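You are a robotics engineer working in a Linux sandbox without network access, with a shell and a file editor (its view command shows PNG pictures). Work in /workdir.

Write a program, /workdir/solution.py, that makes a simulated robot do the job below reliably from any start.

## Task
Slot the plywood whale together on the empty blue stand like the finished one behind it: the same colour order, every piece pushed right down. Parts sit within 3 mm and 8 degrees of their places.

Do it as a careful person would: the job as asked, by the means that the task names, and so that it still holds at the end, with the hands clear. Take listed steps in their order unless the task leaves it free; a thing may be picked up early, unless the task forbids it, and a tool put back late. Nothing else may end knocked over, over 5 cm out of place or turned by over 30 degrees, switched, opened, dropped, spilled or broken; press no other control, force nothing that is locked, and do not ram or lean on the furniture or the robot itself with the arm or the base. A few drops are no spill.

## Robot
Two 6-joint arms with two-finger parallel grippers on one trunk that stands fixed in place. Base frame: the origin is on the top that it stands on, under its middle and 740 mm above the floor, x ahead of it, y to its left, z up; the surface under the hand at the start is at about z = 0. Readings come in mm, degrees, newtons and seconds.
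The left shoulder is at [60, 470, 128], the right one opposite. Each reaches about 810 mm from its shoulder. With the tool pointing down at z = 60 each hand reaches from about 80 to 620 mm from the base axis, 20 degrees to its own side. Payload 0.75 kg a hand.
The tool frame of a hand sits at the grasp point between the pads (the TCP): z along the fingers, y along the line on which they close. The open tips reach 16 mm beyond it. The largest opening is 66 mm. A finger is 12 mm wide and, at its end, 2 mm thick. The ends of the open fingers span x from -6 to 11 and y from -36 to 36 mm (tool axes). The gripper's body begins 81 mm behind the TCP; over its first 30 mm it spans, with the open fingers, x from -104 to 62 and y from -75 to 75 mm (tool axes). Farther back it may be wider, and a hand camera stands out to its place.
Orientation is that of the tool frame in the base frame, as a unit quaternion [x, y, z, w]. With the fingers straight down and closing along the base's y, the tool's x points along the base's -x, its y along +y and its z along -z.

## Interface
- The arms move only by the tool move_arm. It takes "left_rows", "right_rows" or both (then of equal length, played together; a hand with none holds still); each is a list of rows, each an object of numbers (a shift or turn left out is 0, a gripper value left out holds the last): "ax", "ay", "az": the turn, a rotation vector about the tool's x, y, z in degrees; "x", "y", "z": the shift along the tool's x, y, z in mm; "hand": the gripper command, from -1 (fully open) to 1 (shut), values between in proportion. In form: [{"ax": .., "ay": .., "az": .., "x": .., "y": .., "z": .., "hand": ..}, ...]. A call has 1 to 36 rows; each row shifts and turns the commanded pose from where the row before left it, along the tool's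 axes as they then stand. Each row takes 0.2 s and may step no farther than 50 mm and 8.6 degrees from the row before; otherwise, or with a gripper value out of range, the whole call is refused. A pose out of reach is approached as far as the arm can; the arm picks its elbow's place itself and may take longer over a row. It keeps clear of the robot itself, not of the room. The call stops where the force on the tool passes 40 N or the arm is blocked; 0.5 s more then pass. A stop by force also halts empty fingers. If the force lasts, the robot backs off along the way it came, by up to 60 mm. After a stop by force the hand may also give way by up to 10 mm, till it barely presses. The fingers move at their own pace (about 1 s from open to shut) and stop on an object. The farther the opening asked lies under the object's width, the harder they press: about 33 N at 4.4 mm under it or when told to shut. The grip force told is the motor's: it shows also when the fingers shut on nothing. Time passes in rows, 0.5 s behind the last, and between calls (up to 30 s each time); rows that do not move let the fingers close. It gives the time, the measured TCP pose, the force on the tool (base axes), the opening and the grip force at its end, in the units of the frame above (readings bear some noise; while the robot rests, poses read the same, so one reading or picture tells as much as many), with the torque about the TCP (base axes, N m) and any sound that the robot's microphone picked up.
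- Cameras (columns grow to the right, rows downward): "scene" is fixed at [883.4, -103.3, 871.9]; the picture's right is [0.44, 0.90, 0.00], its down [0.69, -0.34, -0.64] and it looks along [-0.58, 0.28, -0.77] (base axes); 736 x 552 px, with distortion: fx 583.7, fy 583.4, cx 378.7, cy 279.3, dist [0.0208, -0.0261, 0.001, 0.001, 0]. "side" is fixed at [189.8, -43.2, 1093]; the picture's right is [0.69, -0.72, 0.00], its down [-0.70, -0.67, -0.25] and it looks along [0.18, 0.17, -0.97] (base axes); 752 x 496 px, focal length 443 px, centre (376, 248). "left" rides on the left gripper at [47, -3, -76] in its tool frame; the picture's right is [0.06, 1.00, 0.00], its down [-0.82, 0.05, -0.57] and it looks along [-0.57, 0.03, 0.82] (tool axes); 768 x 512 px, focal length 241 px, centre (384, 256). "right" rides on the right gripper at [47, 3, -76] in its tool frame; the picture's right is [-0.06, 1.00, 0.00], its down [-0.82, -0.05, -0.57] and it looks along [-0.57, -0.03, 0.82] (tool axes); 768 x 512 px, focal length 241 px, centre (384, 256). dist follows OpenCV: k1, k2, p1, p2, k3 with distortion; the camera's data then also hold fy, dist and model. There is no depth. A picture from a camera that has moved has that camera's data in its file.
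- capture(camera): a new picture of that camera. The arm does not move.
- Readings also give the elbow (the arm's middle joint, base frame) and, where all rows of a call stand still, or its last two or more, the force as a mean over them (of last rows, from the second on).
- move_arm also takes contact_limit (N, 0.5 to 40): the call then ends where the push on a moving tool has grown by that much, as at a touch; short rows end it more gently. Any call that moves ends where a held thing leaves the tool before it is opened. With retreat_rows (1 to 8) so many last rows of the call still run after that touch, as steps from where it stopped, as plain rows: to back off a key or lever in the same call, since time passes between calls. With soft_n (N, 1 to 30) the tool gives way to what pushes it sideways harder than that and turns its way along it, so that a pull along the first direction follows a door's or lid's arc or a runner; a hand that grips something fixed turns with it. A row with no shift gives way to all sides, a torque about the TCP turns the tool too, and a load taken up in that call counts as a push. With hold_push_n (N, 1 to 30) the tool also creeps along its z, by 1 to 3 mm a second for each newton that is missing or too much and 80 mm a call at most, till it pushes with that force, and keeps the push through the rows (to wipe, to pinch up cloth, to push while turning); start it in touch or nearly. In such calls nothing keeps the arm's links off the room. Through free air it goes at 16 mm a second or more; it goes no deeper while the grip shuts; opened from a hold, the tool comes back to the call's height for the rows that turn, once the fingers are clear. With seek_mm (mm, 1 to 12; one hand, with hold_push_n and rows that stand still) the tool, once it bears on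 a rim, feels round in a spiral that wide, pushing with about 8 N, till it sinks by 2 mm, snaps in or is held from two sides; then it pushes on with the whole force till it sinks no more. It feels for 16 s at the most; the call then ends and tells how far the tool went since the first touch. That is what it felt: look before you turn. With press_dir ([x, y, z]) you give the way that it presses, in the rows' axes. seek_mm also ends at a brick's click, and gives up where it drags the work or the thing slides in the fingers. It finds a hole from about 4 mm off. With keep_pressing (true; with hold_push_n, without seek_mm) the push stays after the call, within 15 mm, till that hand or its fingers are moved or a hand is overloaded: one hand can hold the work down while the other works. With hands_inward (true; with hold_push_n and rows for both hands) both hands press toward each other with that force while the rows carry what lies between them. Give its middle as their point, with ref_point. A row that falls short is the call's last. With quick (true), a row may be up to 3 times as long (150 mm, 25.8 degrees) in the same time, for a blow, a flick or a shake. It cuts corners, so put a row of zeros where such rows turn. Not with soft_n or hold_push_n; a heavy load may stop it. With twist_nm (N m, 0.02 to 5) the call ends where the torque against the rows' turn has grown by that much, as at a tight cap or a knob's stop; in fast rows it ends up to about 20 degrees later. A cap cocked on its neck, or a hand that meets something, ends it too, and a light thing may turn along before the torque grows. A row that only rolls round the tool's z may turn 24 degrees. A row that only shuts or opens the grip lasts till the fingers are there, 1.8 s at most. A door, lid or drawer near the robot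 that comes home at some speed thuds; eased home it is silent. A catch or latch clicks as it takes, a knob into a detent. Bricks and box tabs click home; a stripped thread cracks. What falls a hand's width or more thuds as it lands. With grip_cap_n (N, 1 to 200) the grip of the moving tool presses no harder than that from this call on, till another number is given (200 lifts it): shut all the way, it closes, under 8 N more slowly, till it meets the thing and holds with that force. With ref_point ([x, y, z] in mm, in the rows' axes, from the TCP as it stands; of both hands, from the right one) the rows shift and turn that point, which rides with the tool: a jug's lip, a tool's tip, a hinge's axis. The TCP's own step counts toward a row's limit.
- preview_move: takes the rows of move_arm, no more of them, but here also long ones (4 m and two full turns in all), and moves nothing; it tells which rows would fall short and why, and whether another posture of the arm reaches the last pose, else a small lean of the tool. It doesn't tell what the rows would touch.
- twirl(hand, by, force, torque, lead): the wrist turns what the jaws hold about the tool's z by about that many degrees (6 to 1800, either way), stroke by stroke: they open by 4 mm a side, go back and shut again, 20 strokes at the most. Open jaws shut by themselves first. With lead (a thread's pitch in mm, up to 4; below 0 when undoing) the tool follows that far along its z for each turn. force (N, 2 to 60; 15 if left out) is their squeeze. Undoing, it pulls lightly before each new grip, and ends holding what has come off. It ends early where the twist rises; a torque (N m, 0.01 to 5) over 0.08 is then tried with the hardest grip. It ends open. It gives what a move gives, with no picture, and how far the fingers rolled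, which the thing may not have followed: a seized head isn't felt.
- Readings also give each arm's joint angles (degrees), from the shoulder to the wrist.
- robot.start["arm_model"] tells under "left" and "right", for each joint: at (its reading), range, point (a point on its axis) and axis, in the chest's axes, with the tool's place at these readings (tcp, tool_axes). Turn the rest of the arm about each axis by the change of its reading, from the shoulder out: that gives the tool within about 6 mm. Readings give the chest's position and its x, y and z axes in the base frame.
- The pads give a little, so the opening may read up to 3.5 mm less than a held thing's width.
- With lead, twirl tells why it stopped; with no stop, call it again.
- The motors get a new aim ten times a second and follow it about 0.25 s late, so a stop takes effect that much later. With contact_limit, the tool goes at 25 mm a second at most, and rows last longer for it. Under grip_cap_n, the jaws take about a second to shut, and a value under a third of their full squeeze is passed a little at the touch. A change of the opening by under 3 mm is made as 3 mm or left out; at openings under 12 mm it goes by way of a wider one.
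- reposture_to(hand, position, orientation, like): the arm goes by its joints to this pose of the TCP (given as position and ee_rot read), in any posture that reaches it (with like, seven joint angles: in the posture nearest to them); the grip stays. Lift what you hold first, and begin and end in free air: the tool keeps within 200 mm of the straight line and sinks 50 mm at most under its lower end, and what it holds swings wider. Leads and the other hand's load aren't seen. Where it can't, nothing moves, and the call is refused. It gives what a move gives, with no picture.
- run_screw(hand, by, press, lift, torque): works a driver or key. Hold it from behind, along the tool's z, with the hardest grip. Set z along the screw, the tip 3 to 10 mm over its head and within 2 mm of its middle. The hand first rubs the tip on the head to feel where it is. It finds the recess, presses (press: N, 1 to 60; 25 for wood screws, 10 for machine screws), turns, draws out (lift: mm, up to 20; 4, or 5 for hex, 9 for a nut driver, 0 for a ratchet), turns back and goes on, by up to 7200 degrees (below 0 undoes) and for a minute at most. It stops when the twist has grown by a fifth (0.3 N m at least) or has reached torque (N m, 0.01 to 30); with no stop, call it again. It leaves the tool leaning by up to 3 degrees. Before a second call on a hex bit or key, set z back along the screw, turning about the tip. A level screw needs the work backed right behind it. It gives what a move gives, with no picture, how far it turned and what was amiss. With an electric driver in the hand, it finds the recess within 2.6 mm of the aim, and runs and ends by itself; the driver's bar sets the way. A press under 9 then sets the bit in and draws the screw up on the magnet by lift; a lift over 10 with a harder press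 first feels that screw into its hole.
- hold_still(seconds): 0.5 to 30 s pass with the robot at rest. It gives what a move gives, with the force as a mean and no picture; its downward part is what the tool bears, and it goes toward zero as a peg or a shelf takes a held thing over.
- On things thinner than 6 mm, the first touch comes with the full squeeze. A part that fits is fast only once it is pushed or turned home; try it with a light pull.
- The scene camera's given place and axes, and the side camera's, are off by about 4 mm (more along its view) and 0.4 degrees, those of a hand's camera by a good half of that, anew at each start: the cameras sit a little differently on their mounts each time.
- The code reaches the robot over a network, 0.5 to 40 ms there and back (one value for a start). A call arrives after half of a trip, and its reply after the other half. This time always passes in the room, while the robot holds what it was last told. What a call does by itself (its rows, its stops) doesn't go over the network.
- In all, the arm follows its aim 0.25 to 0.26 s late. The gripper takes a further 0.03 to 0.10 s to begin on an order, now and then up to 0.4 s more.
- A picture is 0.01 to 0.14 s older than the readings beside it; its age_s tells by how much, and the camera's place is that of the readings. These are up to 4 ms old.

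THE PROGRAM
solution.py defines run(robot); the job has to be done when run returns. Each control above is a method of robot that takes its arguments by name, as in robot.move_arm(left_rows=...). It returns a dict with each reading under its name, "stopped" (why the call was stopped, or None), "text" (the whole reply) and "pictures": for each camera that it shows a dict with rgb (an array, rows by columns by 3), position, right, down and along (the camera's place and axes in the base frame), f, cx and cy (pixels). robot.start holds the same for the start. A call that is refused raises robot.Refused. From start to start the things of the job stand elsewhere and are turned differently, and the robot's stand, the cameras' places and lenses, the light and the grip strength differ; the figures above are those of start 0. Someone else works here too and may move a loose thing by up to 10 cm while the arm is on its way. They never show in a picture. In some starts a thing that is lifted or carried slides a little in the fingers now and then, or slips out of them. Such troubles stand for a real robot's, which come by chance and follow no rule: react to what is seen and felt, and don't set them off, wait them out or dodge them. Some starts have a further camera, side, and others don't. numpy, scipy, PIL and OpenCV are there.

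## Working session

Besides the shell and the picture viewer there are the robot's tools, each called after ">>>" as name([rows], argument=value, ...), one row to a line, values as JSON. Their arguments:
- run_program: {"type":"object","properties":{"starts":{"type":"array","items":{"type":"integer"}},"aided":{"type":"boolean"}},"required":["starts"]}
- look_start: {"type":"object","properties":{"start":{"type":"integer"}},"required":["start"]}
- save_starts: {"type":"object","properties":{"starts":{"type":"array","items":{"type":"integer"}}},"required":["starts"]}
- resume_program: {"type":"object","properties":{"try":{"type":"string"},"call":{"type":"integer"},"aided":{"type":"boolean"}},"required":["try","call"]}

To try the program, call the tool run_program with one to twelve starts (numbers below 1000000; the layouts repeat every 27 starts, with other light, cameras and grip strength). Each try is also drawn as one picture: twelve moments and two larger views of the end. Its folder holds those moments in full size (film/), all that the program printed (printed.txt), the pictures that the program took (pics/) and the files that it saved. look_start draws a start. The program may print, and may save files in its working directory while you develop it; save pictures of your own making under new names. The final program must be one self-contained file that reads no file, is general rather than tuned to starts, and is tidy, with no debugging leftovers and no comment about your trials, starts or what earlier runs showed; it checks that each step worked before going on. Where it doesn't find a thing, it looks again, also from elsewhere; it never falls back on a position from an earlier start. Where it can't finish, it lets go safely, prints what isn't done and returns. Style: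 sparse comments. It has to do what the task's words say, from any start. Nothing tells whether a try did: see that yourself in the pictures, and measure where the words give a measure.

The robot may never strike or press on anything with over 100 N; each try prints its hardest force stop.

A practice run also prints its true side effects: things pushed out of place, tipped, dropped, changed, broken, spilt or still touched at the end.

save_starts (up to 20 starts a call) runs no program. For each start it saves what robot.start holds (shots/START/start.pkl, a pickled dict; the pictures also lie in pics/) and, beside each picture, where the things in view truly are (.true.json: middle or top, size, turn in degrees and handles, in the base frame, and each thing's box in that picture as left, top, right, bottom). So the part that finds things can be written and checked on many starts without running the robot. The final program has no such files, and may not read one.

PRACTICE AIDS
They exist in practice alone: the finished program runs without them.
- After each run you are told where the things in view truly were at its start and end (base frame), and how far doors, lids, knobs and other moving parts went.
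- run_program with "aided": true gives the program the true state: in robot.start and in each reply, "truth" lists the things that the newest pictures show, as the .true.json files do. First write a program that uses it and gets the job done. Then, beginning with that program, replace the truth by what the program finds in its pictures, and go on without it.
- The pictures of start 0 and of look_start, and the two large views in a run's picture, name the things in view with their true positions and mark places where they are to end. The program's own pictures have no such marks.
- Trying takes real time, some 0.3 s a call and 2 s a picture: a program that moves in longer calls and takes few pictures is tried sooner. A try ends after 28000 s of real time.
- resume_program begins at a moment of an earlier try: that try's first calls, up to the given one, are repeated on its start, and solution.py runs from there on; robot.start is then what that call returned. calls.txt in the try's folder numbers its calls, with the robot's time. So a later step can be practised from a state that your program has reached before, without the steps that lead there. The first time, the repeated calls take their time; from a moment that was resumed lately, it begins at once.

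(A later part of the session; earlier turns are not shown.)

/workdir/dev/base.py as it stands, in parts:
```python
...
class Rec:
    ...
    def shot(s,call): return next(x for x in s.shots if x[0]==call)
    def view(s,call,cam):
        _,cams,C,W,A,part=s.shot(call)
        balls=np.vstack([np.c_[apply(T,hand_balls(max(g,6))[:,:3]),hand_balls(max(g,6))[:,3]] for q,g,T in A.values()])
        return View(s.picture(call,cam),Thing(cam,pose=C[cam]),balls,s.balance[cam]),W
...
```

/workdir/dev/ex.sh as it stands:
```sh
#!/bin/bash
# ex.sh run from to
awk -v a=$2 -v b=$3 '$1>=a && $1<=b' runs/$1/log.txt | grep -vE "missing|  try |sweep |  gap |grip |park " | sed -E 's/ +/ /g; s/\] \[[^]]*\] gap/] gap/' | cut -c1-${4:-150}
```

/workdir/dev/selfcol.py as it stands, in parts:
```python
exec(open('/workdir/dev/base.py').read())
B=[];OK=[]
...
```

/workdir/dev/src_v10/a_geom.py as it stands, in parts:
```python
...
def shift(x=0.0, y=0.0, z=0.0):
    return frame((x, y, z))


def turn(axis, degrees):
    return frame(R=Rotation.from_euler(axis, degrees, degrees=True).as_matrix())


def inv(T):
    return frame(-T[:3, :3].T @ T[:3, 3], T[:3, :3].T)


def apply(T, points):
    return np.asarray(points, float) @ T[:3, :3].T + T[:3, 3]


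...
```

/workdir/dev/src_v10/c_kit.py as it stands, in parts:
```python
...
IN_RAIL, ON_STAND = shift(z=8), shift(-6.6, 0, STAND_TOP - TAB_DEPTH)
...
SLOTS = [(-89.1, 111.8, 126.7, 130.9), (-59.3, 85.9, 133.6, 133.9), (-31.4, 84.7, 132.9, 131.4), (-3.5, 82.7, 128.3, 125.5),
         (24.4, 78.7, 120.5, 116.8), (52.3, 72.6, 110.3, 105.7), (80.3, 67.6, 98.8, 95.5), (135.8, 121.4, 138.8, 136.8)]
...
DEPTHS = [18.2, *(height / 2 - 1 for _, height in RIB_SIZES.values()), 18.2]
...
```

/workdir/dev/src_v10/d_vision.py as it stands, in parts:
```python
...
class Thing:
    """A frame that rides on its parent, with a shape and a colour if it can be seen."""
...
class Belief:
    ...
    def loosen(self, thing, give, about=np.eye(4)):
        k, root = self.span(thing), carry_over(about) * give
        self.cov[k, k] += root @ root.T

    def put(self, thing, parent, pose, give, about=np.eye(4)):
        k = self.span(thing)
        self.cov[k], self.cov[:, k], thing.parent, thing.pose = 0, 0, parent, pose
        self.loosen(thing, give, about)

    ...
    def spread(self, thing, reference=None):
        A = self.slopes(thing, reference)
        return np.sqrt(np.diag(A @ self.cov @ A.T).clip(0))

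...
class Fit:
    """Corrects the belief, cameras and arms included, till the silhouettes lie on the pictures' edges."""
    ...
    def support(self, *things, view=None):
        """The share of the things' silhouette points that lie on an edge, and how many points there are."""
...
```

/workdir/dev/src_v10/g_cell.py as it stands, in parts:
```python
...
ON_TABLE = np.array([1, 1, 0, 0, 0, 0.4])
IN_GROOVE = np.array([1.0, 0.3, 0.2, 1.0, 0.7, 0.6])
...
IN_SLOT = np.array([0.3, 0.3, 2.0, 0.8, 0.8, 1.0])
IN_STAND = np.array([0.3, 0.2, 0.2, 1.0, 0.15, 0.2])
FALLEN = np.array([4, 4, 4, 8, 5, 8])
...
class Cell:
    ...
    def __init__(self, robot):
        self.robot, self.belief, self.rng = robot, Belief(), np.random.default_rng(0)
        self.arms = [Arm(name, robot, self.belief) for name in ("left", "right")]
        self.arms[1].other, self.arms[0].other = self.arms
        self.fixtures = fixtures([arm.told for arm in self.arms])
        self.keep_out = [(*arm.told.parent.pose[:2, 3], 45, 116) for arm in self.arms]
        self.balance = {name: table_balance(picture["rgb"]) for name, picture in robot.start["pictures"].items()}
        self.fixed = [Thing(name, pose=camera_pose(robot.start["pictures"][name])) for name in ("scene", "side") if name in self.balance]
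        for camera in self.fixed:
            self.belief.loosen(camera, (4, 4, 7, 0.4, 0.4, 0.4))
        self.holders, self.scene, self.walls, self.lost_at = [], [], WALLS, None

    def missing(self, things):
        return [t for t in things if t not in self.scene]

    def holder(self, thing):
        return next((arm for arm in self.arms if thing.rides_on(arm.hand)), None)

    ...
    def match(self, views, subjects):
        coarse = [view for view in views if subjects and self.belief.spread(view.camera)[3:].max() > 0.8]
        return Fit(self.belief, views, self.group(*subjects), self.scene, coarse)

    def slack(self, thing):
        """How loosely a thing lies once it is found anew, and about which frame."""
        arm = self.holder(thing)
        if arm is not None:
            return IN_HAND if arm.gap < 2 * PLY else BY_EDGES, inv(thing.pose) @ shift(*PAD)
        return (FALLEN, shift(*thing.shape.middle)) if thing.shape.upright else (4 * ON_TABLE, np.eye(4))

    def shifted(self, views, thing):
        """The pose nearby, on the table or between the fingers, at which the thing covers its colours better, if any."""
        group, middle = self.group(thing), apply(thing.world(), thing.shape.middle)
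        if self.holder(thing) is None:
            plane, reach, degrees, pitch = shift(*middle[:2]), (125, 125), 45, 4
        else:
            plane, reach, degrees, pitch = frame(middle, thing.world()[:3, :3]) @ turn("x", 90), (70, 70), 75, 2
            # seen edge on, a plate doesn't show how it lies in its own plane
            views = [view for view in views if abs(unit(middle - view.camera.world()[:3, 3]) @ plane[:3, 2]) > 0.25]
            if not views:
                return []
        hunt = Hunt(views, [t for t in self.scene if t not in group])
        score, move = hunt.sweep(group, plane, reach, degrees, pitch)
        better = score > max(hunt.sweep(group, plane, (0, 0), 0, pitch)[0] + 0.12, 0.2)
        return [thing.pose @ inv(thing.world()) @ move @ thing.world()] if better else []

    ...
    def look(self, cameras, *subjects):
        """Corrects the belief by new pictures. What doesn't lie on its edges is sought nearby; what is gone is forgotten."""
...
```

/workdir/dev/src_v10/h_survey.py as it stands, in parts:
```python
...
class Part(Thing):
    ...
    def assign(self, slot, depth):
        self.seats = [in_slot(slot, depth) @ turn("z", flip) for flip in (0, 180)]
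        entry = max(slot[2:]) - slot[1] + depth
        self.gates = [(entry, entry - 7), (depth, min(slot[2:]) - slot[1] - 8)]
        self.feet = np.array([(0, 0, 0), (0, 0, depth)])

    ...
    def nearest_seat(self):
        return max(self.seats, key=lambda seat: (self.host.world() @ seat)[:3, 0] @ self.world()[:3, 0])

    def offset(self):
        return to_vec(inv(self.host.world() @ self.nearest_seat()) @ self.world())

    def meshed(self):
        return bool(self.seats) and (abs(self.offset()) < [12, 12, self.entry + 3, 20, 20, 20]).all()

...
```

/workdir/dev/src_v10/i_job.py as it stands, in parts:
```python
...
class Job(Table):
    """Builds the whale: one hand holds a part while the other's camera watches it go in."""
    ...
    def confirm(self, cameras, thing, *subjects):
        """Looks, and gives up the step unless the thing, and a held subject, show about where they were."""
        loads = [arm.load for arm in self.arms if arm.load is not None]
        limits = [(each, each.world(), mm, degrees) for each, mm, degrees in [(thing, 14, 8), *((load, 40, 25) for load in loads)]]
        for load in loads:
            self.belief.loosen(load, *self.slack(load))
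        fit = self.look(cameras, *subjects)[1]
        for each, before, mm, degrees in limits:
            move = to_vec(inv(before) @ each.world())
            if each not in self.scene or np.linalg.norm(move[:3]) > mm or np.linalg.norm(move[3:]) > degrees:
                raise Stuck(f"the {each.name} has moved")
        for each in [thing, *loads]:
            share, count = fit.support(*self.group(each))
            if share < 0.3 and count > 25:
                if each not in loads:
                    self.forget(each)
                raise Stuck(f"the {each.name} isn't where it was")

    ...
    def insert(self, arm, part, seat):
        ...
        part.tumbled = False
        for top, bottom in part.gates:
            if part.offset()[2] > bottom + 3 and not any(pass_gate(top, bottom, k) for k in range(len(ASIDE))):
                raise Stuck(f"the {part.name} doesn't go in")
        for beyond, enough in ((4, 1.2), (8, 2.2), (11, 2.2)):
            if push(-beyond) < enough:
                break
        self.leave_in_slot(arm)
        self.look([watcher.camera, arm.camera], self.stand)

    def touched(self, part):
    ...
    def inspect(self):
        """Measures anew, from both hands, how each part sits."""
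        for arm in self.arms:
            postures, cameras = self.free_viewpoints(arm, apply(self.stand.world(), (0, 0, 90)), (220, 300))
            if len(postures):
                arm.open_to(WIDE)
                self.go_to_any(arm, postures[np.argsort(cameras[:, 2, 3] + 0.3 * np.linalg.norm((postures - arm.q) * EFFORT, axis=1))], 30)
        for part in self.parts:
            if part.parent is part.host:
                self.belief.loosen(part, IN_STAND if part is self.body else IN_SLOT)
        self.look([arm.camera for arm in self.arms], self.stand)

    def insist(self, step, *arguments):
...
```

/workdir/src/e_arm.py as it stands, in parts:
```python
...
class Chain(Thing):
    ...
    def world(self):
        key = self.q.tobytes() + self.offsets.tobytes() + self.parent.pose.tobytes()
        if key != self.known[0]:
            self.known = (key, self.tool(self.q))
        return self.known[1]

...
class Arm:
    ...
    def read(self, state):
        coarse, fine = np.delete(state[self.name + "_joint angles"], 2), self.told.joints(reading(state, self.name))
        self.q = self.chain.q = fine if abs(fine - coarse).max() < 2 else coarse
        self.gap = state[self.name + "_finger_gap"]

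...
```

View /tmp/s.png

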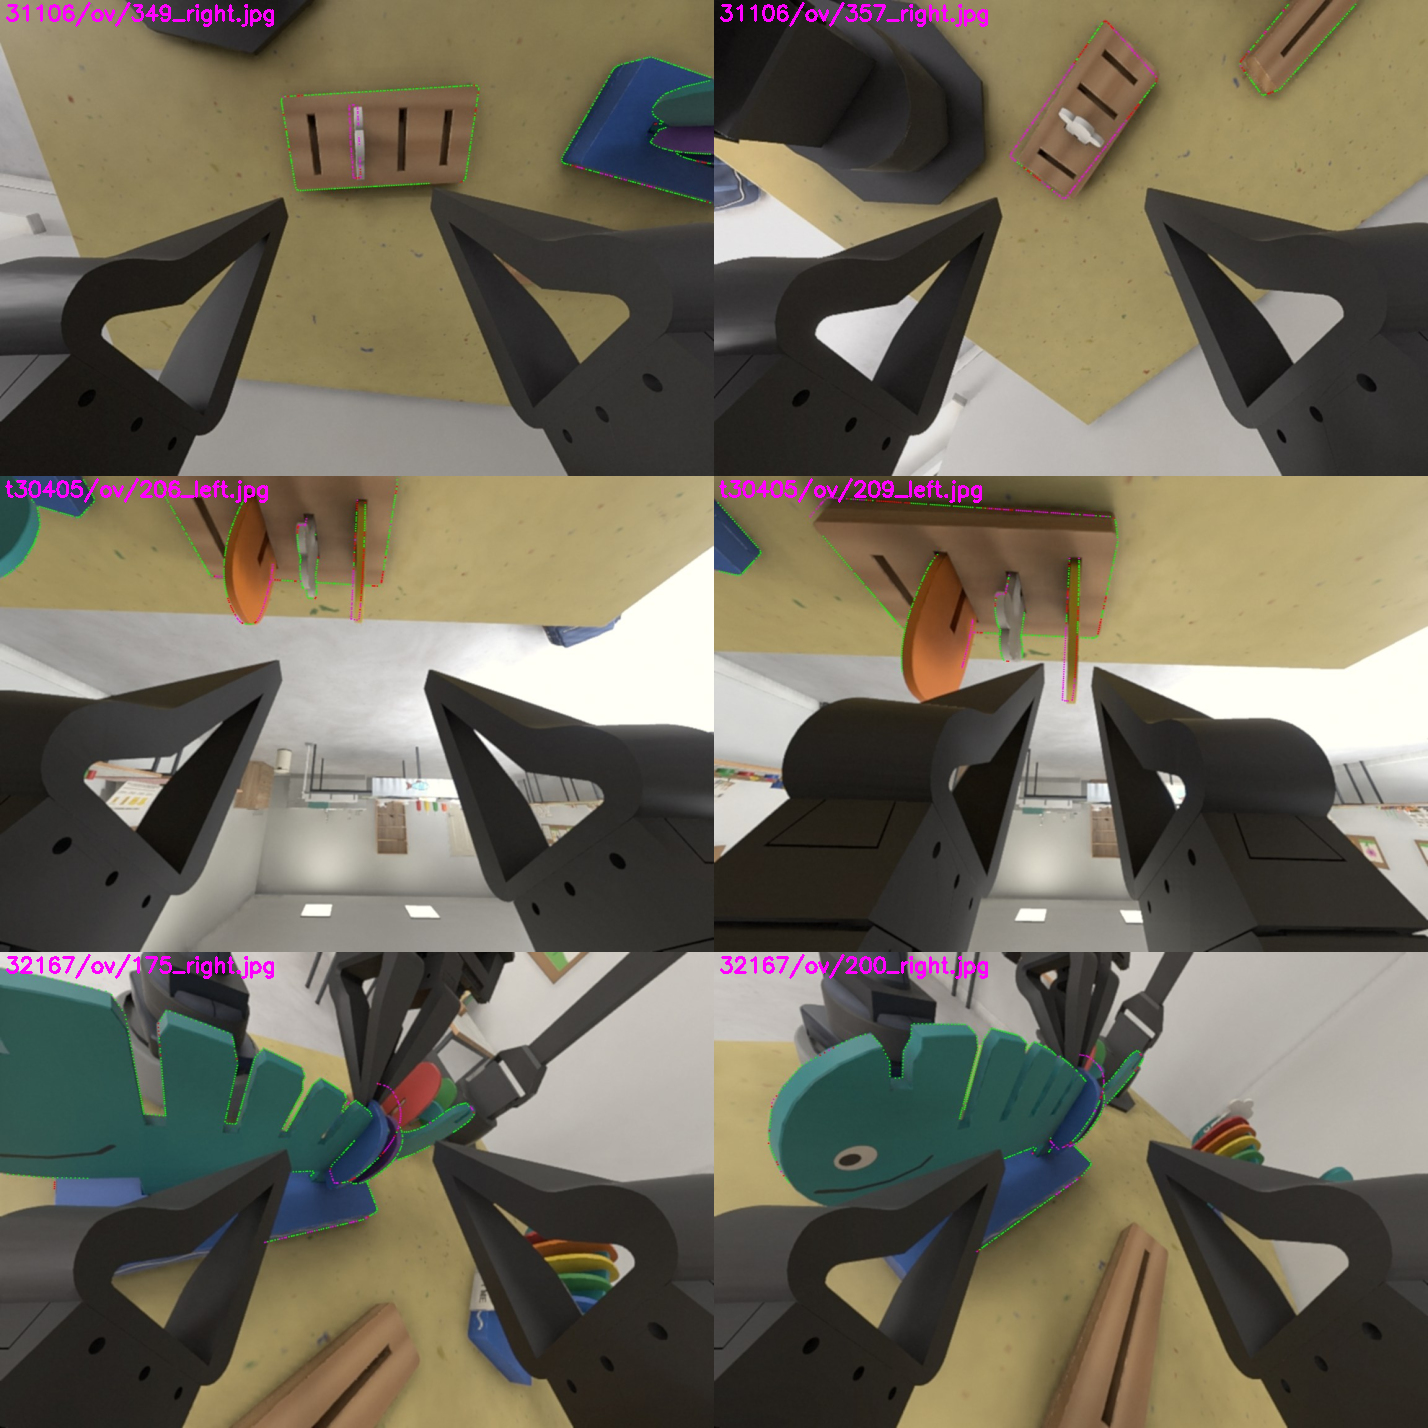

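```bash
cd /workdir; dev/ex.sh 027_start32167 128 212 200
```

```text
129 > r 6 free miss [ 0.2 -0.6 -1.5] gap 20.7 F [ 1. -1. -1.] q [ 57 -18 106 50 52 -57]
129 plan blue rib
129 0.2s left 40@-16,59 w6 None 
129 insert left blue rib
130 > l 21 free miss [-0.5 0.3 -0.7] gap 4.8 F [-1. -3. 0.] q [ 99 7 94 -38 85 99]
130 watch right blue rib
132 > r 32 free miss [-1. 0.2 1.4] gap 65.6 F [ 0. -1. -2.] q [ 46 15 130 105 72 5]
134 look ri le 0.2s chi 3 sta 0.91/975 blu 0.91/268
134 blue rib off [ -0.22 0.07 100.48 -0.13 0.52 -0.27] sd [0.3 0.2 0.3 0.2 0.5 0.4] sup 0.91/268 in left hand [-1.4 -0.1 -0.4 0.2 0.5 0. ] lean 0.0
135 > l 5 free miss [-0.1 1.4 0.7] gap 4.8 F [0. 4. 0.] q [ 99 8 96 -39 83 102]
137 look ri le 0.3s chi 2 sta 0.94/1100 blu 0.91/279
137 blue rib off [-0.36 1.3 82.83 0.02 0.22 -0.03] sd [0.3 0.2 0.3 0.2 0.5 0.3] sup 0.91/279 in left hand [-1.4 -0.2 -0.5 0.2 0.8 0.1] lean 0.0
138 > l 2 free miss [0.4 0.1 0.1] gap 4.8 F [0. 0. 0.] q [ 99 8 96 -39 83 102]
139 > l 5 push miss [0.7 0.6 0.2] gap 4.8 F [ 0. 3. -1.] q [ 99 8 98 -40 81 103]
140 look ri 0.1s chi 1 sta 0.87/365 blu 0.92/146
140 blue rib off [ 0.53 1.06 70.36 0.11 0.16 -0.2 ] sd [0.6 0.8 0.4 0.6 0.7 0.7] sup 0.92/146 in left hand [-1.4 -0.2 -0.5 0.1 1.1 0.3] lean -0.0
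141 > l 7 push miss [ 1. -0.5 -0.4] gap 4.8 F [-0. -2. 1.] q [ 99 10 101 -41 78 107]
143 look ri le 0.2s chi 1 sta 0.89/1190 blu 0.89/193
143 blue rib off [ 1.53 -0.36 44.16 -0.06 -0.59 0.17] sd [0.5 0.3 0.3 0.2 0.7 0.5] sup 0.89/193 in left hand [-1.1 -0.2 -0.6 0.2 0.9 0.1] lean -0.0
144 > l 2 free miss [ 0.8 0.3 -0.2] gap 4.8 F [ 0. -1. 0.] q [ 99 10 101 -41 78 107]
145 > l 4 push miss [1.1 0.4 1.3] gap 4.8 F [1. 3. 0.] q [ 99 11 102 -41 77 108]
146 > l 5 push miss [ 1. -0.4 0. ] gap 4.8 F [-0. 0. -0.] q [ 99 12 103 -41 76 109]
147 look ri 0.1s chi 4 sta 0.87/361 blu 0.90/70
147 blue rib off [-1.41 -0.03 25.27 -0.09 -0.35 -0.07] sd [0.8 0.8 0.4 0.6 0.9 0.8] sup 0.90/70 in left hand [-1.3 -0.2 -1.1 0.2 2.4 0.1] lean 1.5
148 > l 5 push miss [-1.3 -0.3 5.2] gap 4.8 F [-2. 2. 5.] q [ 99 12 103 -42 75 110]
149 look ri 0.1s chi 1 sta 0.91/352 blu 0.84/62
149 blue rib off [-2.24 -0.68 20.89 -0.54 0.1 -0.27] sd [0.8 1. 0.4 0.9 0.9 1. ] sup 0.84/62 in left hand [-1.4 -0.2 -1.5 0.3 3.5 0. ] lean 1.9
150 > l 5 push miss [-1.6 -0.3 6.9] gap 4.8 F [-1. 7. 5.] q [100 12 103 -43 75 111]
151 look ri 0.1s chi 1 sta 0.82/354 blu 0.84/67
151 blue rib off [-1.6 -0.6 18.28 -0.53 -0.25 -0.13] sd [0.8 1.2 0.4 1. 0.9 1.1] sup 0.84/67 in left hand [-1.6 -0.2 -1.5 0.2 3.7 -0. ] lean 2.0
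152 > l 5 push miss [-2. 0.4 5.5] gap 4.8 F [-0. 6. 2.] q [100 13 104 -43 74 111]
153 look ri 0.1s chi 1 sta 0.88/361 blu 0.80/65
153 blue rib off [-2.41 -0.16 14.07 -0.47 1.17 -0.13] sd [1. 1.3 0.5 1.1 1.1 1.3] sup 0.80/65 in left hand [-1.8 -0.1 -1.6 0.2 4.6 -0.1] lean 1.4
154 > l 1 push miss [-0.3 0.4 0.2] gap 4.8 F [-0. -2. -0.] q [100 13 104 -43 74 112]
156 > l 6 free miss [ 1.8 -2.4 2.5] gap 13.8 F [-1. -3. 1.] q [103 11 100 -41 80 111]
158 look ri le 0.3s chi 3 sta 0.86/1240
158 blue rib off [-0.05 -0.04 13.62 0.06 -0.19 0.45] sd [0.3 0.2 1.5 0.3 0.6 0.5] sup 0.51/169 in body lean 0.2
158 plan blue rib
158 0.4s left 40@-17,60 w6 None 
158 pick left blue rib
160 > l 21 free miss [-1.8 -0.3 -0.8] gap 66.0 F [ 0. 0. -2.] q [103 7 91 -38 90 101]
162 look le sc 0.6s chi 3 sta 0.93/1058 rai 0.93/165 blo 0.98/43 blo 0.83/284 mod 0.83/901
162 blue rib off [-0.06 -0.06 14.14 0.1 -0.3 0.48] sd [0.3 0.2 0.9 0.2 0.6 0.5] sup 0.71/139 in body lean 0.2
164 > l 14 free miss [-1. -0.1 0.3] gap 22.4 F [ 0. 0. -1.] q [103 11 99 -39 81 109]
165 look le 0.2s chi 2 sta 0.92/736 rai 0.77/13 blo 0.00/0 blo 0.85/163 mod 0.80/301
165 blue rib off [-0.07 -0.06 14.1 0.11 -0.3 0.48] sd [0.3 0.2 0.9 0.2 0.6 0.4] sup 0.74/105 in body lean 0.2
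165 take left blue rib
166 > l 5 free miss [ 0.5 -0.9 0.1] gap 22.4 F [-0. -1. -1.] q [101 12 101 -40 77 109]
167 > l 5 free miss [ 1.1 1.3 -0.9] gap 22.4 F [ 0. 2. -3.] q [ 99 12 103 -41 75 109]
168 > l 2 free miss [ 0.1 1.9 -0.5] gap 22.4 F [-0. -2. -1.] q [ 99 12 103 -41 75 110]
169 > l 2 free miss [ 0.6 -0.4 1.2] gap 22.4 F [ 1. 1. -1.] q [ 99 12 103 -41 75 110]
170 plan blue rib
170 0.2s left 40@-16,61 w6 None 
170 insert left blue rib
170 watch right blue rib
171 > r 22 free miss [-0.9 1.4 0.4] gap 65.6 F [ 1. 2. -2.] q [53 25 99 77 74 23]
173 look ri le 0.8s chi 5 sta 0.91/1145 blu 0.55/175
173 blue rib off [ 0.27 0.05 14.11 0.02 -1.02 0.97] sd [0.8 0.4 1.2 0.3 1.3 0.8] sup 0.55/175 in left hand [ 0.3 -0.2 0.5 -0.1 -0.8 -0.1] lean 0.1
174 > l 4 push miss [ 0.5 -0.4 8. ] gap 4.8 F [-2. 2. 10.] q [ 99 12 103 -41 73 109]
175 look ri 0.5s chi 1 sta 0.92/511 blu 0.38/94
175 blue rib off [ 1.49 -1.04 13.04 -0.52 -2.3 -0.1 ] sd [1.1 0.8 1.7 0.7 1.6 1. ] sup 0.38/94 in left hand [ 0.5 -0.2 1. -0. -1.6 -0.1] lean 1.0
176 > l 5 push miss [ 0.3 -0.6 10.1] gap 4.8 F [-2. 3. 13.] q [ 98 11 103 -39 73 108]
177 look ri 0.6s chi 1 sta 0.91/513 blu 0.42/90
177 blue rib off [ 1.99 -1.5 12.51 -0.68 -2.69 -0.37] sd [1.1 1. 1.9 0.9 1.5 1.1] sup 0.42/90 in left hand [ 1.1 -0.2 1.4 0. -2.7 -0.1] lean 1.6
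178 > l 5 push miss [ 0.3 -0.8 11.1] gap 4.8 F [-2. 5. 13.] q [ 97 11 103 -38 72 106]
179 look ri 0.6s chi 1 sta 0.92/503 blu 0.41/92
179 blue rib off [ 2.42 -1.56 12.1 -0.84 -2.84 -0.4 ] sd [1.2 1.2 2. 1. 1.8 1.3] sup 0.41/92 in left hand [ 1.3 -0.2 1.9 0.2 -3.8 -0.1] lean 2.1
180 > l 1 push miss [-0. 0.1 0.2] gap 4.8 F [1. 1. 0.] q [ 97 11 103 -38 72 106]
182 > l 6 free miss [-0.2 -0.6 -0.5] gap 13.8 F [-2. -5. 1.] q [100 9 100 -37 78 105]
184 look ri le 0.3s chi 1 sta 0.88/1371
184 blue rib off [ 0.03 -0.08 11.41 0.19 0.01 0.36] sd [0.3 0.2 1.4 0.2 0.6 0.6] sup 0.54/211 in body lean 1.9
184 plan blue rib
184 0.5s left 40@-17,60 w6 None 
184 pick left blue rib
186 > r 25 free miss [ 0.7 -0.7 -0.3] gap 65.6 F [-1. 1. -1.] q [ 5 -35 115 0 80 -1]
187 > l 8 free miss [-0.2 1.3 1.4] gap 66.0 F [ 0. 2. -1.] q [101 7 90 -36 89 98]
189 look le sc 0.5s chi 2 sta 0.92/1081 rai 0.93/255 blo 0.96/48 blo 0.91/371 mod 0.83/895
189 blue rib off [ 0.03 -0.09 11.54 0.17 -0.04 0.38] sd [0.3 0.2 1.3 0.2 0.6 0.5] sup 0.66/143 in body lean 2.0
191 > l 8 free miss [-0.2 0.8 -0.3] gap 22.1 F [ 0. 3. -1.] q [101 10 100 -38 79 106]
192 look le 0.2s chi 2 sta 0.94/715 rai 1.00/13 blo 0.00/0 blo 0.88/159 mod 0.80/308
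192 blue rib off [ 0.02 -0.1 11.47 0.16 -0.04 0.4 ] sd [0.3 0.2 1.3 0.2 0.6 0.5] sup 0.72/103 in body lean 2.0
192 take left blue rib
193 > l 5 free miss [ 1.7 -1.3 0.4] gap 22.1 F [ 0. -3. -1.] q [ 99 12 101 -38 76 107]
194 > l 5 free miss [-0.2 -0.2 -0.5] gap 22.1 F [-0. -2. 0.] q [ 98 12 102 -39 74 107]
195 plan blue rib
195 0.2s left 40@-17,60 w6 None 
195 insert left blue rib
195 watch right blue rib
196 > r 28 free miss [-0.5 -0.2 -0.6] gap 65.6 F [-1. 0. -0.] q [ 48 14 128 103 67 6]
198 look ri le 0.6s chi 7 sta 0.90/1029 blu 0.55/150
198 blue rib off [-1.53 -0.29 10.3 -0.33 -0.25 0.66] sd [1. 0.4 1.8 0.3 1.6 0.8] sup 0.55/150 in left hand [ 1.8 -0.2 0. 0.3 -0.1 -0.4] lean 1.9
199 > l 4 push miss [-1.4 -0.8 6.9] gap 4.8 F [-4. 3. 9.] q [ 98 12 103 -40 73 107]
200 look ri 0.4s chi 1 sta 0.90/430 blu 0.39/66
200 blue rib off [-0.23 -0.98 9.32 -0.22 -2.05 -0.36] sd [1. 0.9 1.4 0.7 1.4 1. ] sup 0.39/66 in left hand [ 2.9 -0.2 0.6 0.3 -1.3 -0.3] lean 2.1
201 > l 4 push miss [-2. -0.4 8.1] gap 4.8 F [-2. 7. 11.] q [ 97 12 103 -39 73 106]
202 look ri 0.5s chi 1 sta 0.87/422 blu 0.38/68
202 blue rib off [ 0.14 -0.91 8.76 -0.23 -2.55 -0.5 ] sd [1. 1.1 1.7 0.9 1.4 1.2] sup 0.38/68 in left hand [ 3.4 -0.2 1. 0.4 -2.7 -0.3] lean 2.3
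203 > l 5 push miss [-2.2 -0.3 9.2] gap 4.9 F [-3. 4. 14.] q [ 97 12 103 -37 72 105]
204 look ri 0.4s chi 6 sta 0.89/418 blu 0.57/65
204 blue rib off [-1.06 -1.4 2.95 -0.64 -0.31 -0.38] sd [1.2 1.2 0.9 1. 1.6 1.3] sup 0.57/65 in left hand [ 5.6 -0.2 5.5 0.5 -2. -0.2] lean 2.3
205 > l 1 push miss [-0.3 0.6 0.2] gap 4.8 F [ 0. 2. -1.] q [ 97 12 103 -37 72 105]
207 > l 6 free miss [-0.6 -1.7 -0.7] gap 13.8 F [-2. -6. -0.] q [100 10 99 -36 78 105]
209 look ri le 0.3s chi 8 sta 0.93/1244
209 blue rib off [-0. 0.05 0.28 -0.11 0.32 -0.17] sd [0.3 0.2 0.3 0.2 0.4 0.4] sup 0.87/151 in body lean 0.2
209 fit green rib
209 plan green rib
209 0.5s left 30@16,72 w6 None 
209 pick left green rib
211 > l 18 free miss [-0.3 0.3 3.5] gap 65.6 F [-1. -2. 2.] q [132 -29 129 -20 103 136]
```

```bash
cd /workdir; python3 - <<'E'
import sys; sys.path.insert(0,'dev'); from ed import sub
sub('g_cell.py',('''        coarse = [view for view in views if subjects and self.belief.spread(view.camera)[3:].max() > 0.8]
        return Fit(self.belief, views, self.group(*subjects), self.scene, coarse)
''','''        seen = self.group(*subjects)
        coarse = [view for view in views if seen and self.belief.spread(view.camera)[3:].max() > 0.8]
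        return Fit(self.belief, views, seen, self.scene, coarse)
'''),
('''        return (FALLEN, shift(*thing.shape.middle)) if''','''        if thing.parent is not None:
            return IN_SLOT if thing.parent is thing.host else 2 * IN_GROOVE, np.eye(4)
        return (FALLEN, shift(*thing.shape.middle)) if'''),
('''        """The pose nearby, on the table or between the fingers, at which the thing covers its colours better, if any."""
        group, middle = self.group(thing), apply(thing.world(), thing.shape.middle)
        if self.holder(thing) is None:
            plane, reach, degrees, pitch = shift(*middle[:2]), (125, 125), 45, 4
''','''        """Poses to try: along the thing's slot, or where it covers its colours better, on the table or between the fingers."""
        group, middle = self.group(thing), apply(thing.world(), thing.shape.middle)
        if thing.parent is None:
            plane, reach, degrees, pitch = shift(*middle[:2]), (125, 125), 45, 4
        elif self.holder(thing) is None:
            return thing.heights() if thing.parent is thing.host else []
'''))
sub('h_survey.py',('''    def meshed(self):
        return bool(self.seats)''','''    def heights(self):
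        """Poses from its seat up to where it no longer stands by itself."""
        return [shift(z=z) @ self.nearest_seat() for z in np.arange(0, self.gates[-1][1] + 6, 5)]

    def meshed(self):
        return bool(self.seats)'''))
sub('i_job.py',('''        fit = self.look(cameras, *subjects)[1]
        for each, before''','''        fit = self.look(cameras, *dict.fromkeys([*subjects, thing]))[1]
        for each, before'''),
('''        self.look([watcher.camera, arm.camera], self.stand)
''','''        self.look([watcher.camera, arm.camera], self.stand, part)
'''),
('''        for part in self.parts:
            if part.parent is part.host:
                self.belief.loosen(part, IN_STAND if part is self.body else IN_SLOT)
        self.look([arm.camera for arm in self.arms], self.stand)
''','''        fitted = [part for part in self.parts if part.parent is part.host]
        for part in fitted:
            self.belief.loosen(part, IN_STAND if part is self.body else IN_SLOT)
        self.look([arm.camera for arm in self.arms], self.stand, *fitted)
'''))
E
cat > dev/replay.py <<'E'
# offline looks on recorded pictures
exec(open('/workdir/dev/base.py').read())
import json
class Fake:
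    class Refused(Exception): pass
    def __init__(s,R):
        s.start=dict(R.start); s.start['pictures']={}
        for f in glob.glob(R.dir+'/pics/000_*.png'):
            p=json.load(open(f[:-3]+'json')); p['rgb']=np.array(Image.open(f).convert('RGB')); s.start['pictures'][f.split('_')[-1][:-4]]=p
def stage(R,call):
    _,cams,C,W,A,part=R.shot(call); job=Job(Fake(R)); B=job.belief; job.body.seats=[ON_STAND,turn('z',180)@ON_STAND]
    for k,r in enumerate(job.ribs): r.assign(SLOTS[k+1],DEPTHS[k+1])
    for h in (job.stand,job.rail,job.blocks[0]):
        if h.name in W: B.put(h,None,W[h.name],ON_TABLE*.3); job.scene.append(h)
    for p in job.parts:
        if p.name not in W: continue
        B.put(p,p.host,inv(p.host.world())@W[p.name],IN_SLOT*.5)
        if not p.meshed():
            par=Thing('x',None,W[p.name]); B.put(p,par,np.eye(4),IN_GROOVE*.3)
        job.scene.append(p)
    cameras=[Thing(c,pose=C[c]) for c in cams]
    for c in cameras: B.loosen(c,(.3,.3,.3,.1,.1,.1))
    views={}
    for c in cameras: views[c]=R.view(call,c.name)[0]; views[c].camera=c
    job.capture=lambda c: views[c]
    return job,cameras,next((p for p in job.parts if p.name==part),None)
E
cat > dev/t_height.py <<'E'
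exec(open('/workdir/dev/replay.py').read())
np.set_printoptions(precision=1,suppress=True,linewidth=200)
mode=sys.argv[1]; rng=np.random.default_rng(1)
for d in sum([sorted(glob.glob(f'/workdir/runs/{r}*')) for r in sys.argv[2:]],[]):
    R=Rec(d.split('/')[-1]); call=R.shots[-1][0]; t=time.time()
    job,cams,_=stage(R,call); fitted=[p for p in job.parts if p.parent is p.host]
    wrong=[]
    if mode=='lift':
        wrong=[fitted[k] for k in rng.choice(range(1,9),2,replace=False)]
        for p in wrong: p.pose=shift(z=rng.uniform(5,16))@p.pose
    for p in fitted: job.belief.loosen(p,IN_STAND if p is job.body else IN_SLOT)
    h0=np.array([p.offset()[2] for p in fitted])
    v,fit=job.look(cams,job.stand,*fitted)
    print(d[-10:],'%.0fs'%(time.time()-t),h0 if wrong else '',np.array([p.offset()[2] for p in fitted]),[int(100*fit.support(p)[0]) for p in fitted],[p.name for p in job.missing(job.parts)],flush=True)
E
(timeout 560 python3 dev/t_height.py same 027 021 > /tmp/a.txt 2>&1 &) ; timeout 560 python3 dev/t_height.py lift 027 021 > /tmp/b.txt 2>&1; sleep 2; cat /tmp/a.txt; echo; cat /tmp/b.txt
```

```text
start22689 61s  [ 0.5  0.4  1.4  0.3 -0.4  0.1 -0.3 -0.4 -0. ] [90, 89, 68, 68, 84, 95, 93, 85, 95] []
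start23505 2s  [ 0.2  0.5 -0.6 -1.6 -0.9 -0.2 -0.7 -0.1  0. ] [92, 94, 82, 74, 76, 95, 100, 91, 94] []
start30405 2s  [ 0.1 -0.5 -0.  -0.4 -0.5 -0.  -0.5 -0.1  0.3] [89, 95, 78, 82, 85, 82, 85, 92, 86] []
start30753 2s  [ 0.6 -0.5 -0.  -0.7 -0.9 -0.1 -0.2 -0.2 -0.6] [90, 95, 87, 83, 85, 95, 94, 81, 86] []
start31106 2s  [ 0.4 -0.5  0.3 -0.3 -0.5 -0.  -0.5 -0.6  0.8] [90, 91, 83, 79, 87, 91, 98, 81, 98] []
start31459 2s  [ 0.3  0.1  0.2 -0.4 -0.5  0.  -0.4 -0.5 -0. ] [94, 98, 88, 89, 90, 91, 92, 94, 93] []
start31814 2s  [ 0.3 -0.3 -0.1 -0.8 -0.9  0.1 -0.3 -0.   0. ] [92, 99, 80, 75, 83, 89, 96, 85, 93] []
start32167 23s  [ 0.5 -0.6  0.2 -1.  -0.8 -0.3 -0.5 -0.4 -0.1] [85, 84, 70, 78, 83, 95, 95, 86, 91] []
start32520 4s  [ 0.2 -0.7 -0.2 -0.4 -0.7  0.3 -0.4  0.1  1. ] [82, 94, 75, 75, 79, 84, 94, 87, 90] []
start32875 22s  [ 0.1 -0.6 -0.2 -0.4 -0.5  0.1  0.1  0.1  0.2] [96, 94, 70, 90, 74, 100, 100, 95, 90] []
start33233 3s  [ 0.4 -0.2  0.3 -0.3 -0.4  0.4  0.3  0.1  0. ] [89, 97, 76, 74, 85, 90, 86, 93, 88] []
start33586 2s  [ 0.4 -0.4 -0.  -0.8 -0.8 -0.1 -0.6 -0.3  0. ] [87, 93, 84, 83, 92, 86, 96, 87, 82] []
_start1001 26s  [ 0.7  0.2  0.6 -0.  -0.2  0.1 -0.5  0.1 -0.2] [91, 88, 66, 74, 82, 87, 92, 82, 92] []
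start10010 17s  [ 0.7  0.  -0.7 -0.2 -0.5  0.5 -0.1 -0.1 -0.4] [91, 88, 79, 62, 72, 78, 83, 93, 82] []
start11011 2s  [ 0.1 -0.4  0.  -0.7 -0.9 -0.3 -0.7  0.1  0.3] [84, 97, 76, 76, 85, 86, 85, 89, 74] []
start12012 2s  [ 0.4 -0.3  0.1 -0.6 -0.7 -0.  -0.3 -0.1  0.3] [85, 97, 81, 86, 84, 96, 95, 86, 92] []
_start2002 2s  [ 0.4 -0.2  0.3 -0.4 -0.6  0.2 -0.2 -0.1  0. ] [90, 86, 85, 83, 88, 88, 94, 85, 96] []
_start3003 2s  [ 0.3 -0.   0.2 -0.4 -0.6  0.2 -0.2 -0.7  0.6] [84, 93, 74, 74, 81, 99, 100, 96, 92] []
_start4004 2s  [ 0.4 -0.5  0.1 -0.6 -0.5  0.3  0.3 -0.2  0.1] [94, 95, 84, 87, 91, 93, 98, 92, 90] []
_start5005 25s  [ 0.5 -0.7 -0.3 -0.8 -0.9 -0.2 -0.2 -0.5  0.6] [88, 92, 79, 69, 85, 95, 99, 97, 80] []
_start6006 2s  [ 0.4 -0.3  0.2 -0.3 -0.6 -0.2  0.1 -0.1  0.1] [92, 94, 77, 75, 91, 90, 77, 96, 83] []
_start7007 5s  [ 0.8 -0.1  0.3 -0.3 -0.8  0.   0.1 -0.4 -0.1] [94, 84, 81, 85, 86, 93, 93, 90, 86] []
_start8008 2s  [ 0.4  0.2  0.2 -0.8 -0.7  0.1 -0.5 -0.2  0. ] [84, 96, 84, 78, 89, 95, 98, 93, 82] []
_start9009 2s  [ 0.4 -0.4  0.  -0.7 -0.6 -0.1 -0.4  0.   1. ] [89, 96, 79, 80, 87, 92, 93, 94, 95] []

start22689 73s [ 0.5  0.3  1.3  0.3  6.2 15.5 -0.3 -0.5  0. ] [ 0.4  0.5  1.5  0.4 -0.   0.1 -0.3 -0.4  0. ] [89, 88, 69, 66, 84, 96, 92, 86, 95] []
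start23505 11s [ 0.4  0.3  9.  -0.9 -0.9 -0.2 -0.7 13.8 -0.1] [-0.1  0.8  0.4 -1.4 -0.8  0.  -0.5  0.3  0.1] [93, 95, 78, 76, 74, 95, 100, 93, 93] []
start30405 22s [ 0.2 -0.6  5.2 -0.5 12.6 -0.1 -0.2 -0.2  0.2] [-0.  -0.4  0.1 -0.3  0.1  0.1 -0.4 -0.1  0.4] [89, 96, 80, 81, 82, 82, 83, 93, 85] []
start30753 15s [ 0.7 -0.7 -0.1 -0.8  7.7 -0.1 -0.3 13.3 -0.5] [ 0.5 -0.4  0.1 -0.6 -0.6 -0.  -0.2 -0.1 -0.5] [91, 96, 86, 85, 88, 95, 94, 80, 86] []
start31106 2s [ 0.4  8.8  0.3  6.1 -0.5  0.  -0.5 -0.7  0.7] [ 0.2  0.2  0.6  0.  -0.3  0.1 -0.4 -0.3  0.8] [89, 92, 81, 77, 86, 91, 99, 80, 97] []
start31459 3s [ 0.3  0.2  0.3 -0.3 12.8  0.1 -0.3 -0.5  7.9] [ 0.1  0.2  0.4 -0.1 -0.   0.3 -0.  -0.5  0.5] [95, 97, 87, 89, 91, 92, 92, 94, 95] []
start31814 26s [ 0.4 15.3 -0.  15.1 -0.9  0.2 -0.2 -0.1  0.1] [ 0.2  0.1  0.1 -0.5 -0.8  0.2 -0.3  0.2  0. ] [92, 99, 80, 75, 83, 89, 96, 85, 94] []
start32167 14s [ 0.2  7.6  0.2 -0.6 10.3 -0.  -0.3 -0.3  0.2] [ 0.1  0.3  0.5 -0.6 -0.3  0.1 -0.2  0.1  0.2] [87, 87, 69, 78, 80, 94, 95, 87, 88] []
start32520 14s [ 0.5 -0.6 10.5 -0.5 -0.7  0.3  5.8 -0.4  0.9] [ 0.1 -0.4  0.5 -0.3 -0.5  0.5 -0.1  0.1  1.2] [80, 93, 75, 74, 81, 83, 92, 86, 90] []
start32875 32s [ 0.3 -1.  -0.5 -0.7 11.1 -0.1 -0.1 13.4  0. ] [ 0.1 -0.6 -0.2 -0.3 -0.4  0.1  0.1  0.1  0.2] [95, 94, 70, 90, 76, 100, 100, 95, 89] []
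start33233 6s [ 0.4 -0.2  0.3 -0.2 -0.3  0.4 10.2 -0.  11. ] [ 0.3 -0.2  0.4 -0.1 -0.1  0.6  0.5  0.1  0.5] [89, 97, 77, 74, 86, 90, 90, 93, 88] []
start33586 1s [ 0.4 13.9 -0.  11.2 -0.8 -0.1 -0.5 -0.4  0.1] [ 0.3  0.2  0.3 -0.5 -0.6  0.  -0.5 -0.  -0. ] [88, 92, 85, 83, 92, 85, 95, 86, 82] []
_start1001 10s [ 0.7  0.2 14.9 -0.1 -0.2 10.7 -0.5 -0.  -0.1] [ 0.5  0.3  1.   0.1 -0.1  1.  -0.4  0.2 -0. ] [91, 88, 65, 73, 83, 91, 91, 82, 93] []
start10010 12s [ 0.7 -0.1 12.5 -0.2 -0.5  0.4  6.6 -0.3  0. ] [ 0.3  0.4  1.8  0.2 -0.3  0.7  0.6  0.4 -0.2] [89, 88, 75, 66, 71, 78, 78, 93, 84] []
start11011 3s [ 0.3 -0.6 -0.1 -0.8  6.2 -0.3 -0.6 13.6  0.3] [-0.1 -0.1  0.3 -0.4 -0.3 -0.1 -0.5  0.6  0.4] [84, 96, 76, 76, 86, 87, 85, 86, 73] []
start12012 1s [ 0.6 -0.5 -0.  -0.7 -0.8  7.1 -0.3 -0.3  6.2] [ 0.3 -0.3  0.2 -0.5 -0.6  0.2 -0.1 -0.   0.6] [86, 97, 81, 86, 84, 95, 94, 87, 93] []
_start2002 8s [ 0.3 -0.3 14.9 -0.4 -0.6  0.3 -0.2 10.   0.1] [ 0.4 -0.3  0.3 -0.4 -0.6  0.2 -0.2 -0.1  0. ] [90, 86, 82, 83, 87, 88, 94, 86, 96] []
_start3003 3s [ 0.5 -0.3  0.1 -0.6 -0.7  5.1 -0.2 11.2  0.6] [ 0.3  0.1  0.3 -0.3 -0.5  0.3 -0.1 -0.5  0.6] [84, 93, 74, 75, 81, 99, 100, 95, 92] []
_start4004 1s [ 0.4 -0.5  7.4 -0.6 -0.6  0.3  8.2 -0.4  0.2] [ 0.4 -0.4  0.2 -0.5 -0.5  0.4  0.5 -0.2  0.2] [94, 96, 83, 87, 91, 93, 98, 91, 90] []
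_start5005 11s [ 0.5 -0.6 -0.5 -0.6 -0.9 -0.2 13.6 -0.6 16.3] [ 0.5 -0.7 -0.4 -0.8 -0.9 -0.2 -0.3 -0.5  0.7] [87, 91, 79, 68, 86, 95, 99, 97, 79] []
_start6006 8s [ 0.4 -0.4 15.  -0.3 -0.6 -0.2 -0.2  9.5  0.1] [ 0.4 -0.3  0.2 -0.2 -0.6 -0.2  0.1  0.1  0. ] [92, 94, 76, 75, 91, 90, 80, 96, 82] []
_start7007 5s [ 0.7 -0.1  0.3 -0.3  4.6 12.6  0.1 -0.3  0.1] [ 0.7 -0.1  0.4 -0.3 -0.6  0.2  0.2 -0.3 -0. ] [94, 84, 82, 85, 84, 93, 93, 89, 86] []
_start8008 7s [ 0.4  0.1  0.2 -0.8 14.   0.1 -0.5 -0.3 12.3] [ 0.1  0.3  0.4 -0.6 -0.1  0.5 -0.1 -0.2  0.8] [84, 96, 85, 78, 90, 97, 98, 94, 83] []
_start9009 1s [ 0.3 -0.4  0.  12.8 -0.6  0.   7.  -0.   1.2] [ 0.2 -0.2  0.2  0.5 -0.5  0.1 -0.1  0.1  1.2] [89, 96, 79, 73, 87, 92, 93, 94, 94] []
```

```bash
cd /workdir && ls && ls src dev && wc -l src/*.py && diff -r src dev/src_v10 | head -300
```

```text
__pycache__
dev
pics
runs
shots
solution.py
src
start0
dev:
a.png
b.png
ba.py
base.py
bodyP.npy
build.sh
c.png
c1.py
c2.py
c3.py
chaos.py
colstat.py
d1.py
d2.py
dbg.py
ed.py
ex.sh
exp1.py
exp2.py
exp3.py
exp4.py
exp5.py
exp6.py
f1.py
hm.py
jumps.py
k1.py
k2.py
k3.py
k4.py
k_008_start17.pkl
k_008_start22.pkl
k_008_start3.pkl
lib0.py
lib1.py
m.py
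main.py
mast.py
mj.sh
mk.sh
mkc.sh
mock.py
mock0.py
mont.py
q1.py
replay.py
s1.py
s2.py
s3.py
s4.py
s5.py
selfcol.py
sheet.py
sl.py
sol_021.py
sol_v9_plain.py
src_old
src_v10
src_v2
src_v3
src_v4
src_v5
src_v6
src_v7
src_v8
src_v9
sum.py
t1.py
t2.py
t3.py
t4.py
t5.py
t_height.py
tab.py
tr.py
trace.py
v1.py
v2.py
v3.py
v4.py
v5.py
v6.py
watchdog.py
white.py
white2.py
zoom.py

src:
a_geom.py
b_shape.py
c_kit.py
d_vision.py
e_arm.py
f_plan.py
g_cell.py
h_survey.py
i_job.py
    61 src/a_geom.py
   112 src/b_shape.py
    65 src/c_kit.py
   407 src/d_vision.py
   353 src/e_arm.py
   119 src/f_plan.py
   190 src/g_cell.py
   279 src/h_survey.py
   375 src/i_job.py
  1961 total
diff -r src/g_cell.py dev/src_v10/g_cell.py
102,104c102,103
<         seen = self.group(*subjects)
<         coarse = [view for view in views if seen and self.belief.spread(view.camera)[3:].max() > 0.8]
<         return Fit(self.belief, views, seen, self.scene, coarse)
---
>         coarse = [view for view in views if subjects and self.belief.spread(view.camera)[3:].max() > 0.8]
>         return Fit(self.belief, views, self.group(*subjects), self.scene, coarse)
111,112d109
<         if thing.parent is not None:
<             return IN_SLOT if thing.parent is thing.host else 2 * IN_GROOVE, np.eye(4)
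116c113
<         """Poses to try: along the thing's slot, or where it covers its colours better, on the table or between the fingers."""
---
>         """The pose nearby, on the table or between the fingers, at which the thing covers its colours better, if any."""
118c115
<         if thing.parent is None:
---
>         if self.holder(thing) is None:
120,121d116
<         elif self.holder(thing) is None:
<             return thing.heights() if thing.parent is thing.host else []
diff -r src/h_survey.py dev/src_v10/h_survey.py
34,37d33
<     def heights(self):
<         """Poses from its seat up to where it no longer stands by itself."""
<         return [shift(z=z) @ self.nearest_seat() for z in np.arange(0, self.gates[-1][1] + 6, 5)]
< 
diff -r src/i_job.py dev/src_v10/i_job.py
83c83
<         fit = self.look(cameras, *dict.fromkeys([*subjects, thing]))[1]
---
>         fit = self.look(cameras, *subjects)[1]
218c218
<         self.look([watcher.camera, arm.camera], self.stand, part)
---
>         self.look([watcher.camera, arm.camera], self.stand)
334,337c334,337
<         fitted = [part for part in self.parts if part.parent is part.host]
<         for part in fitted:
<             self.belief.loosen(part, IN_STAND if part is self.body else IN_SLOT)
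<         self.look([arm.camera for arm in self.arms], self.stand, *fitted)
---
>         for part in self.parts:
>             if part.parent is part.host:
>                 self.belief.loosen(part, IN_STAND if part is self.body else IN_SLOT)
>         self.look([arm.camera for arm in self.arms], self.stand)
```

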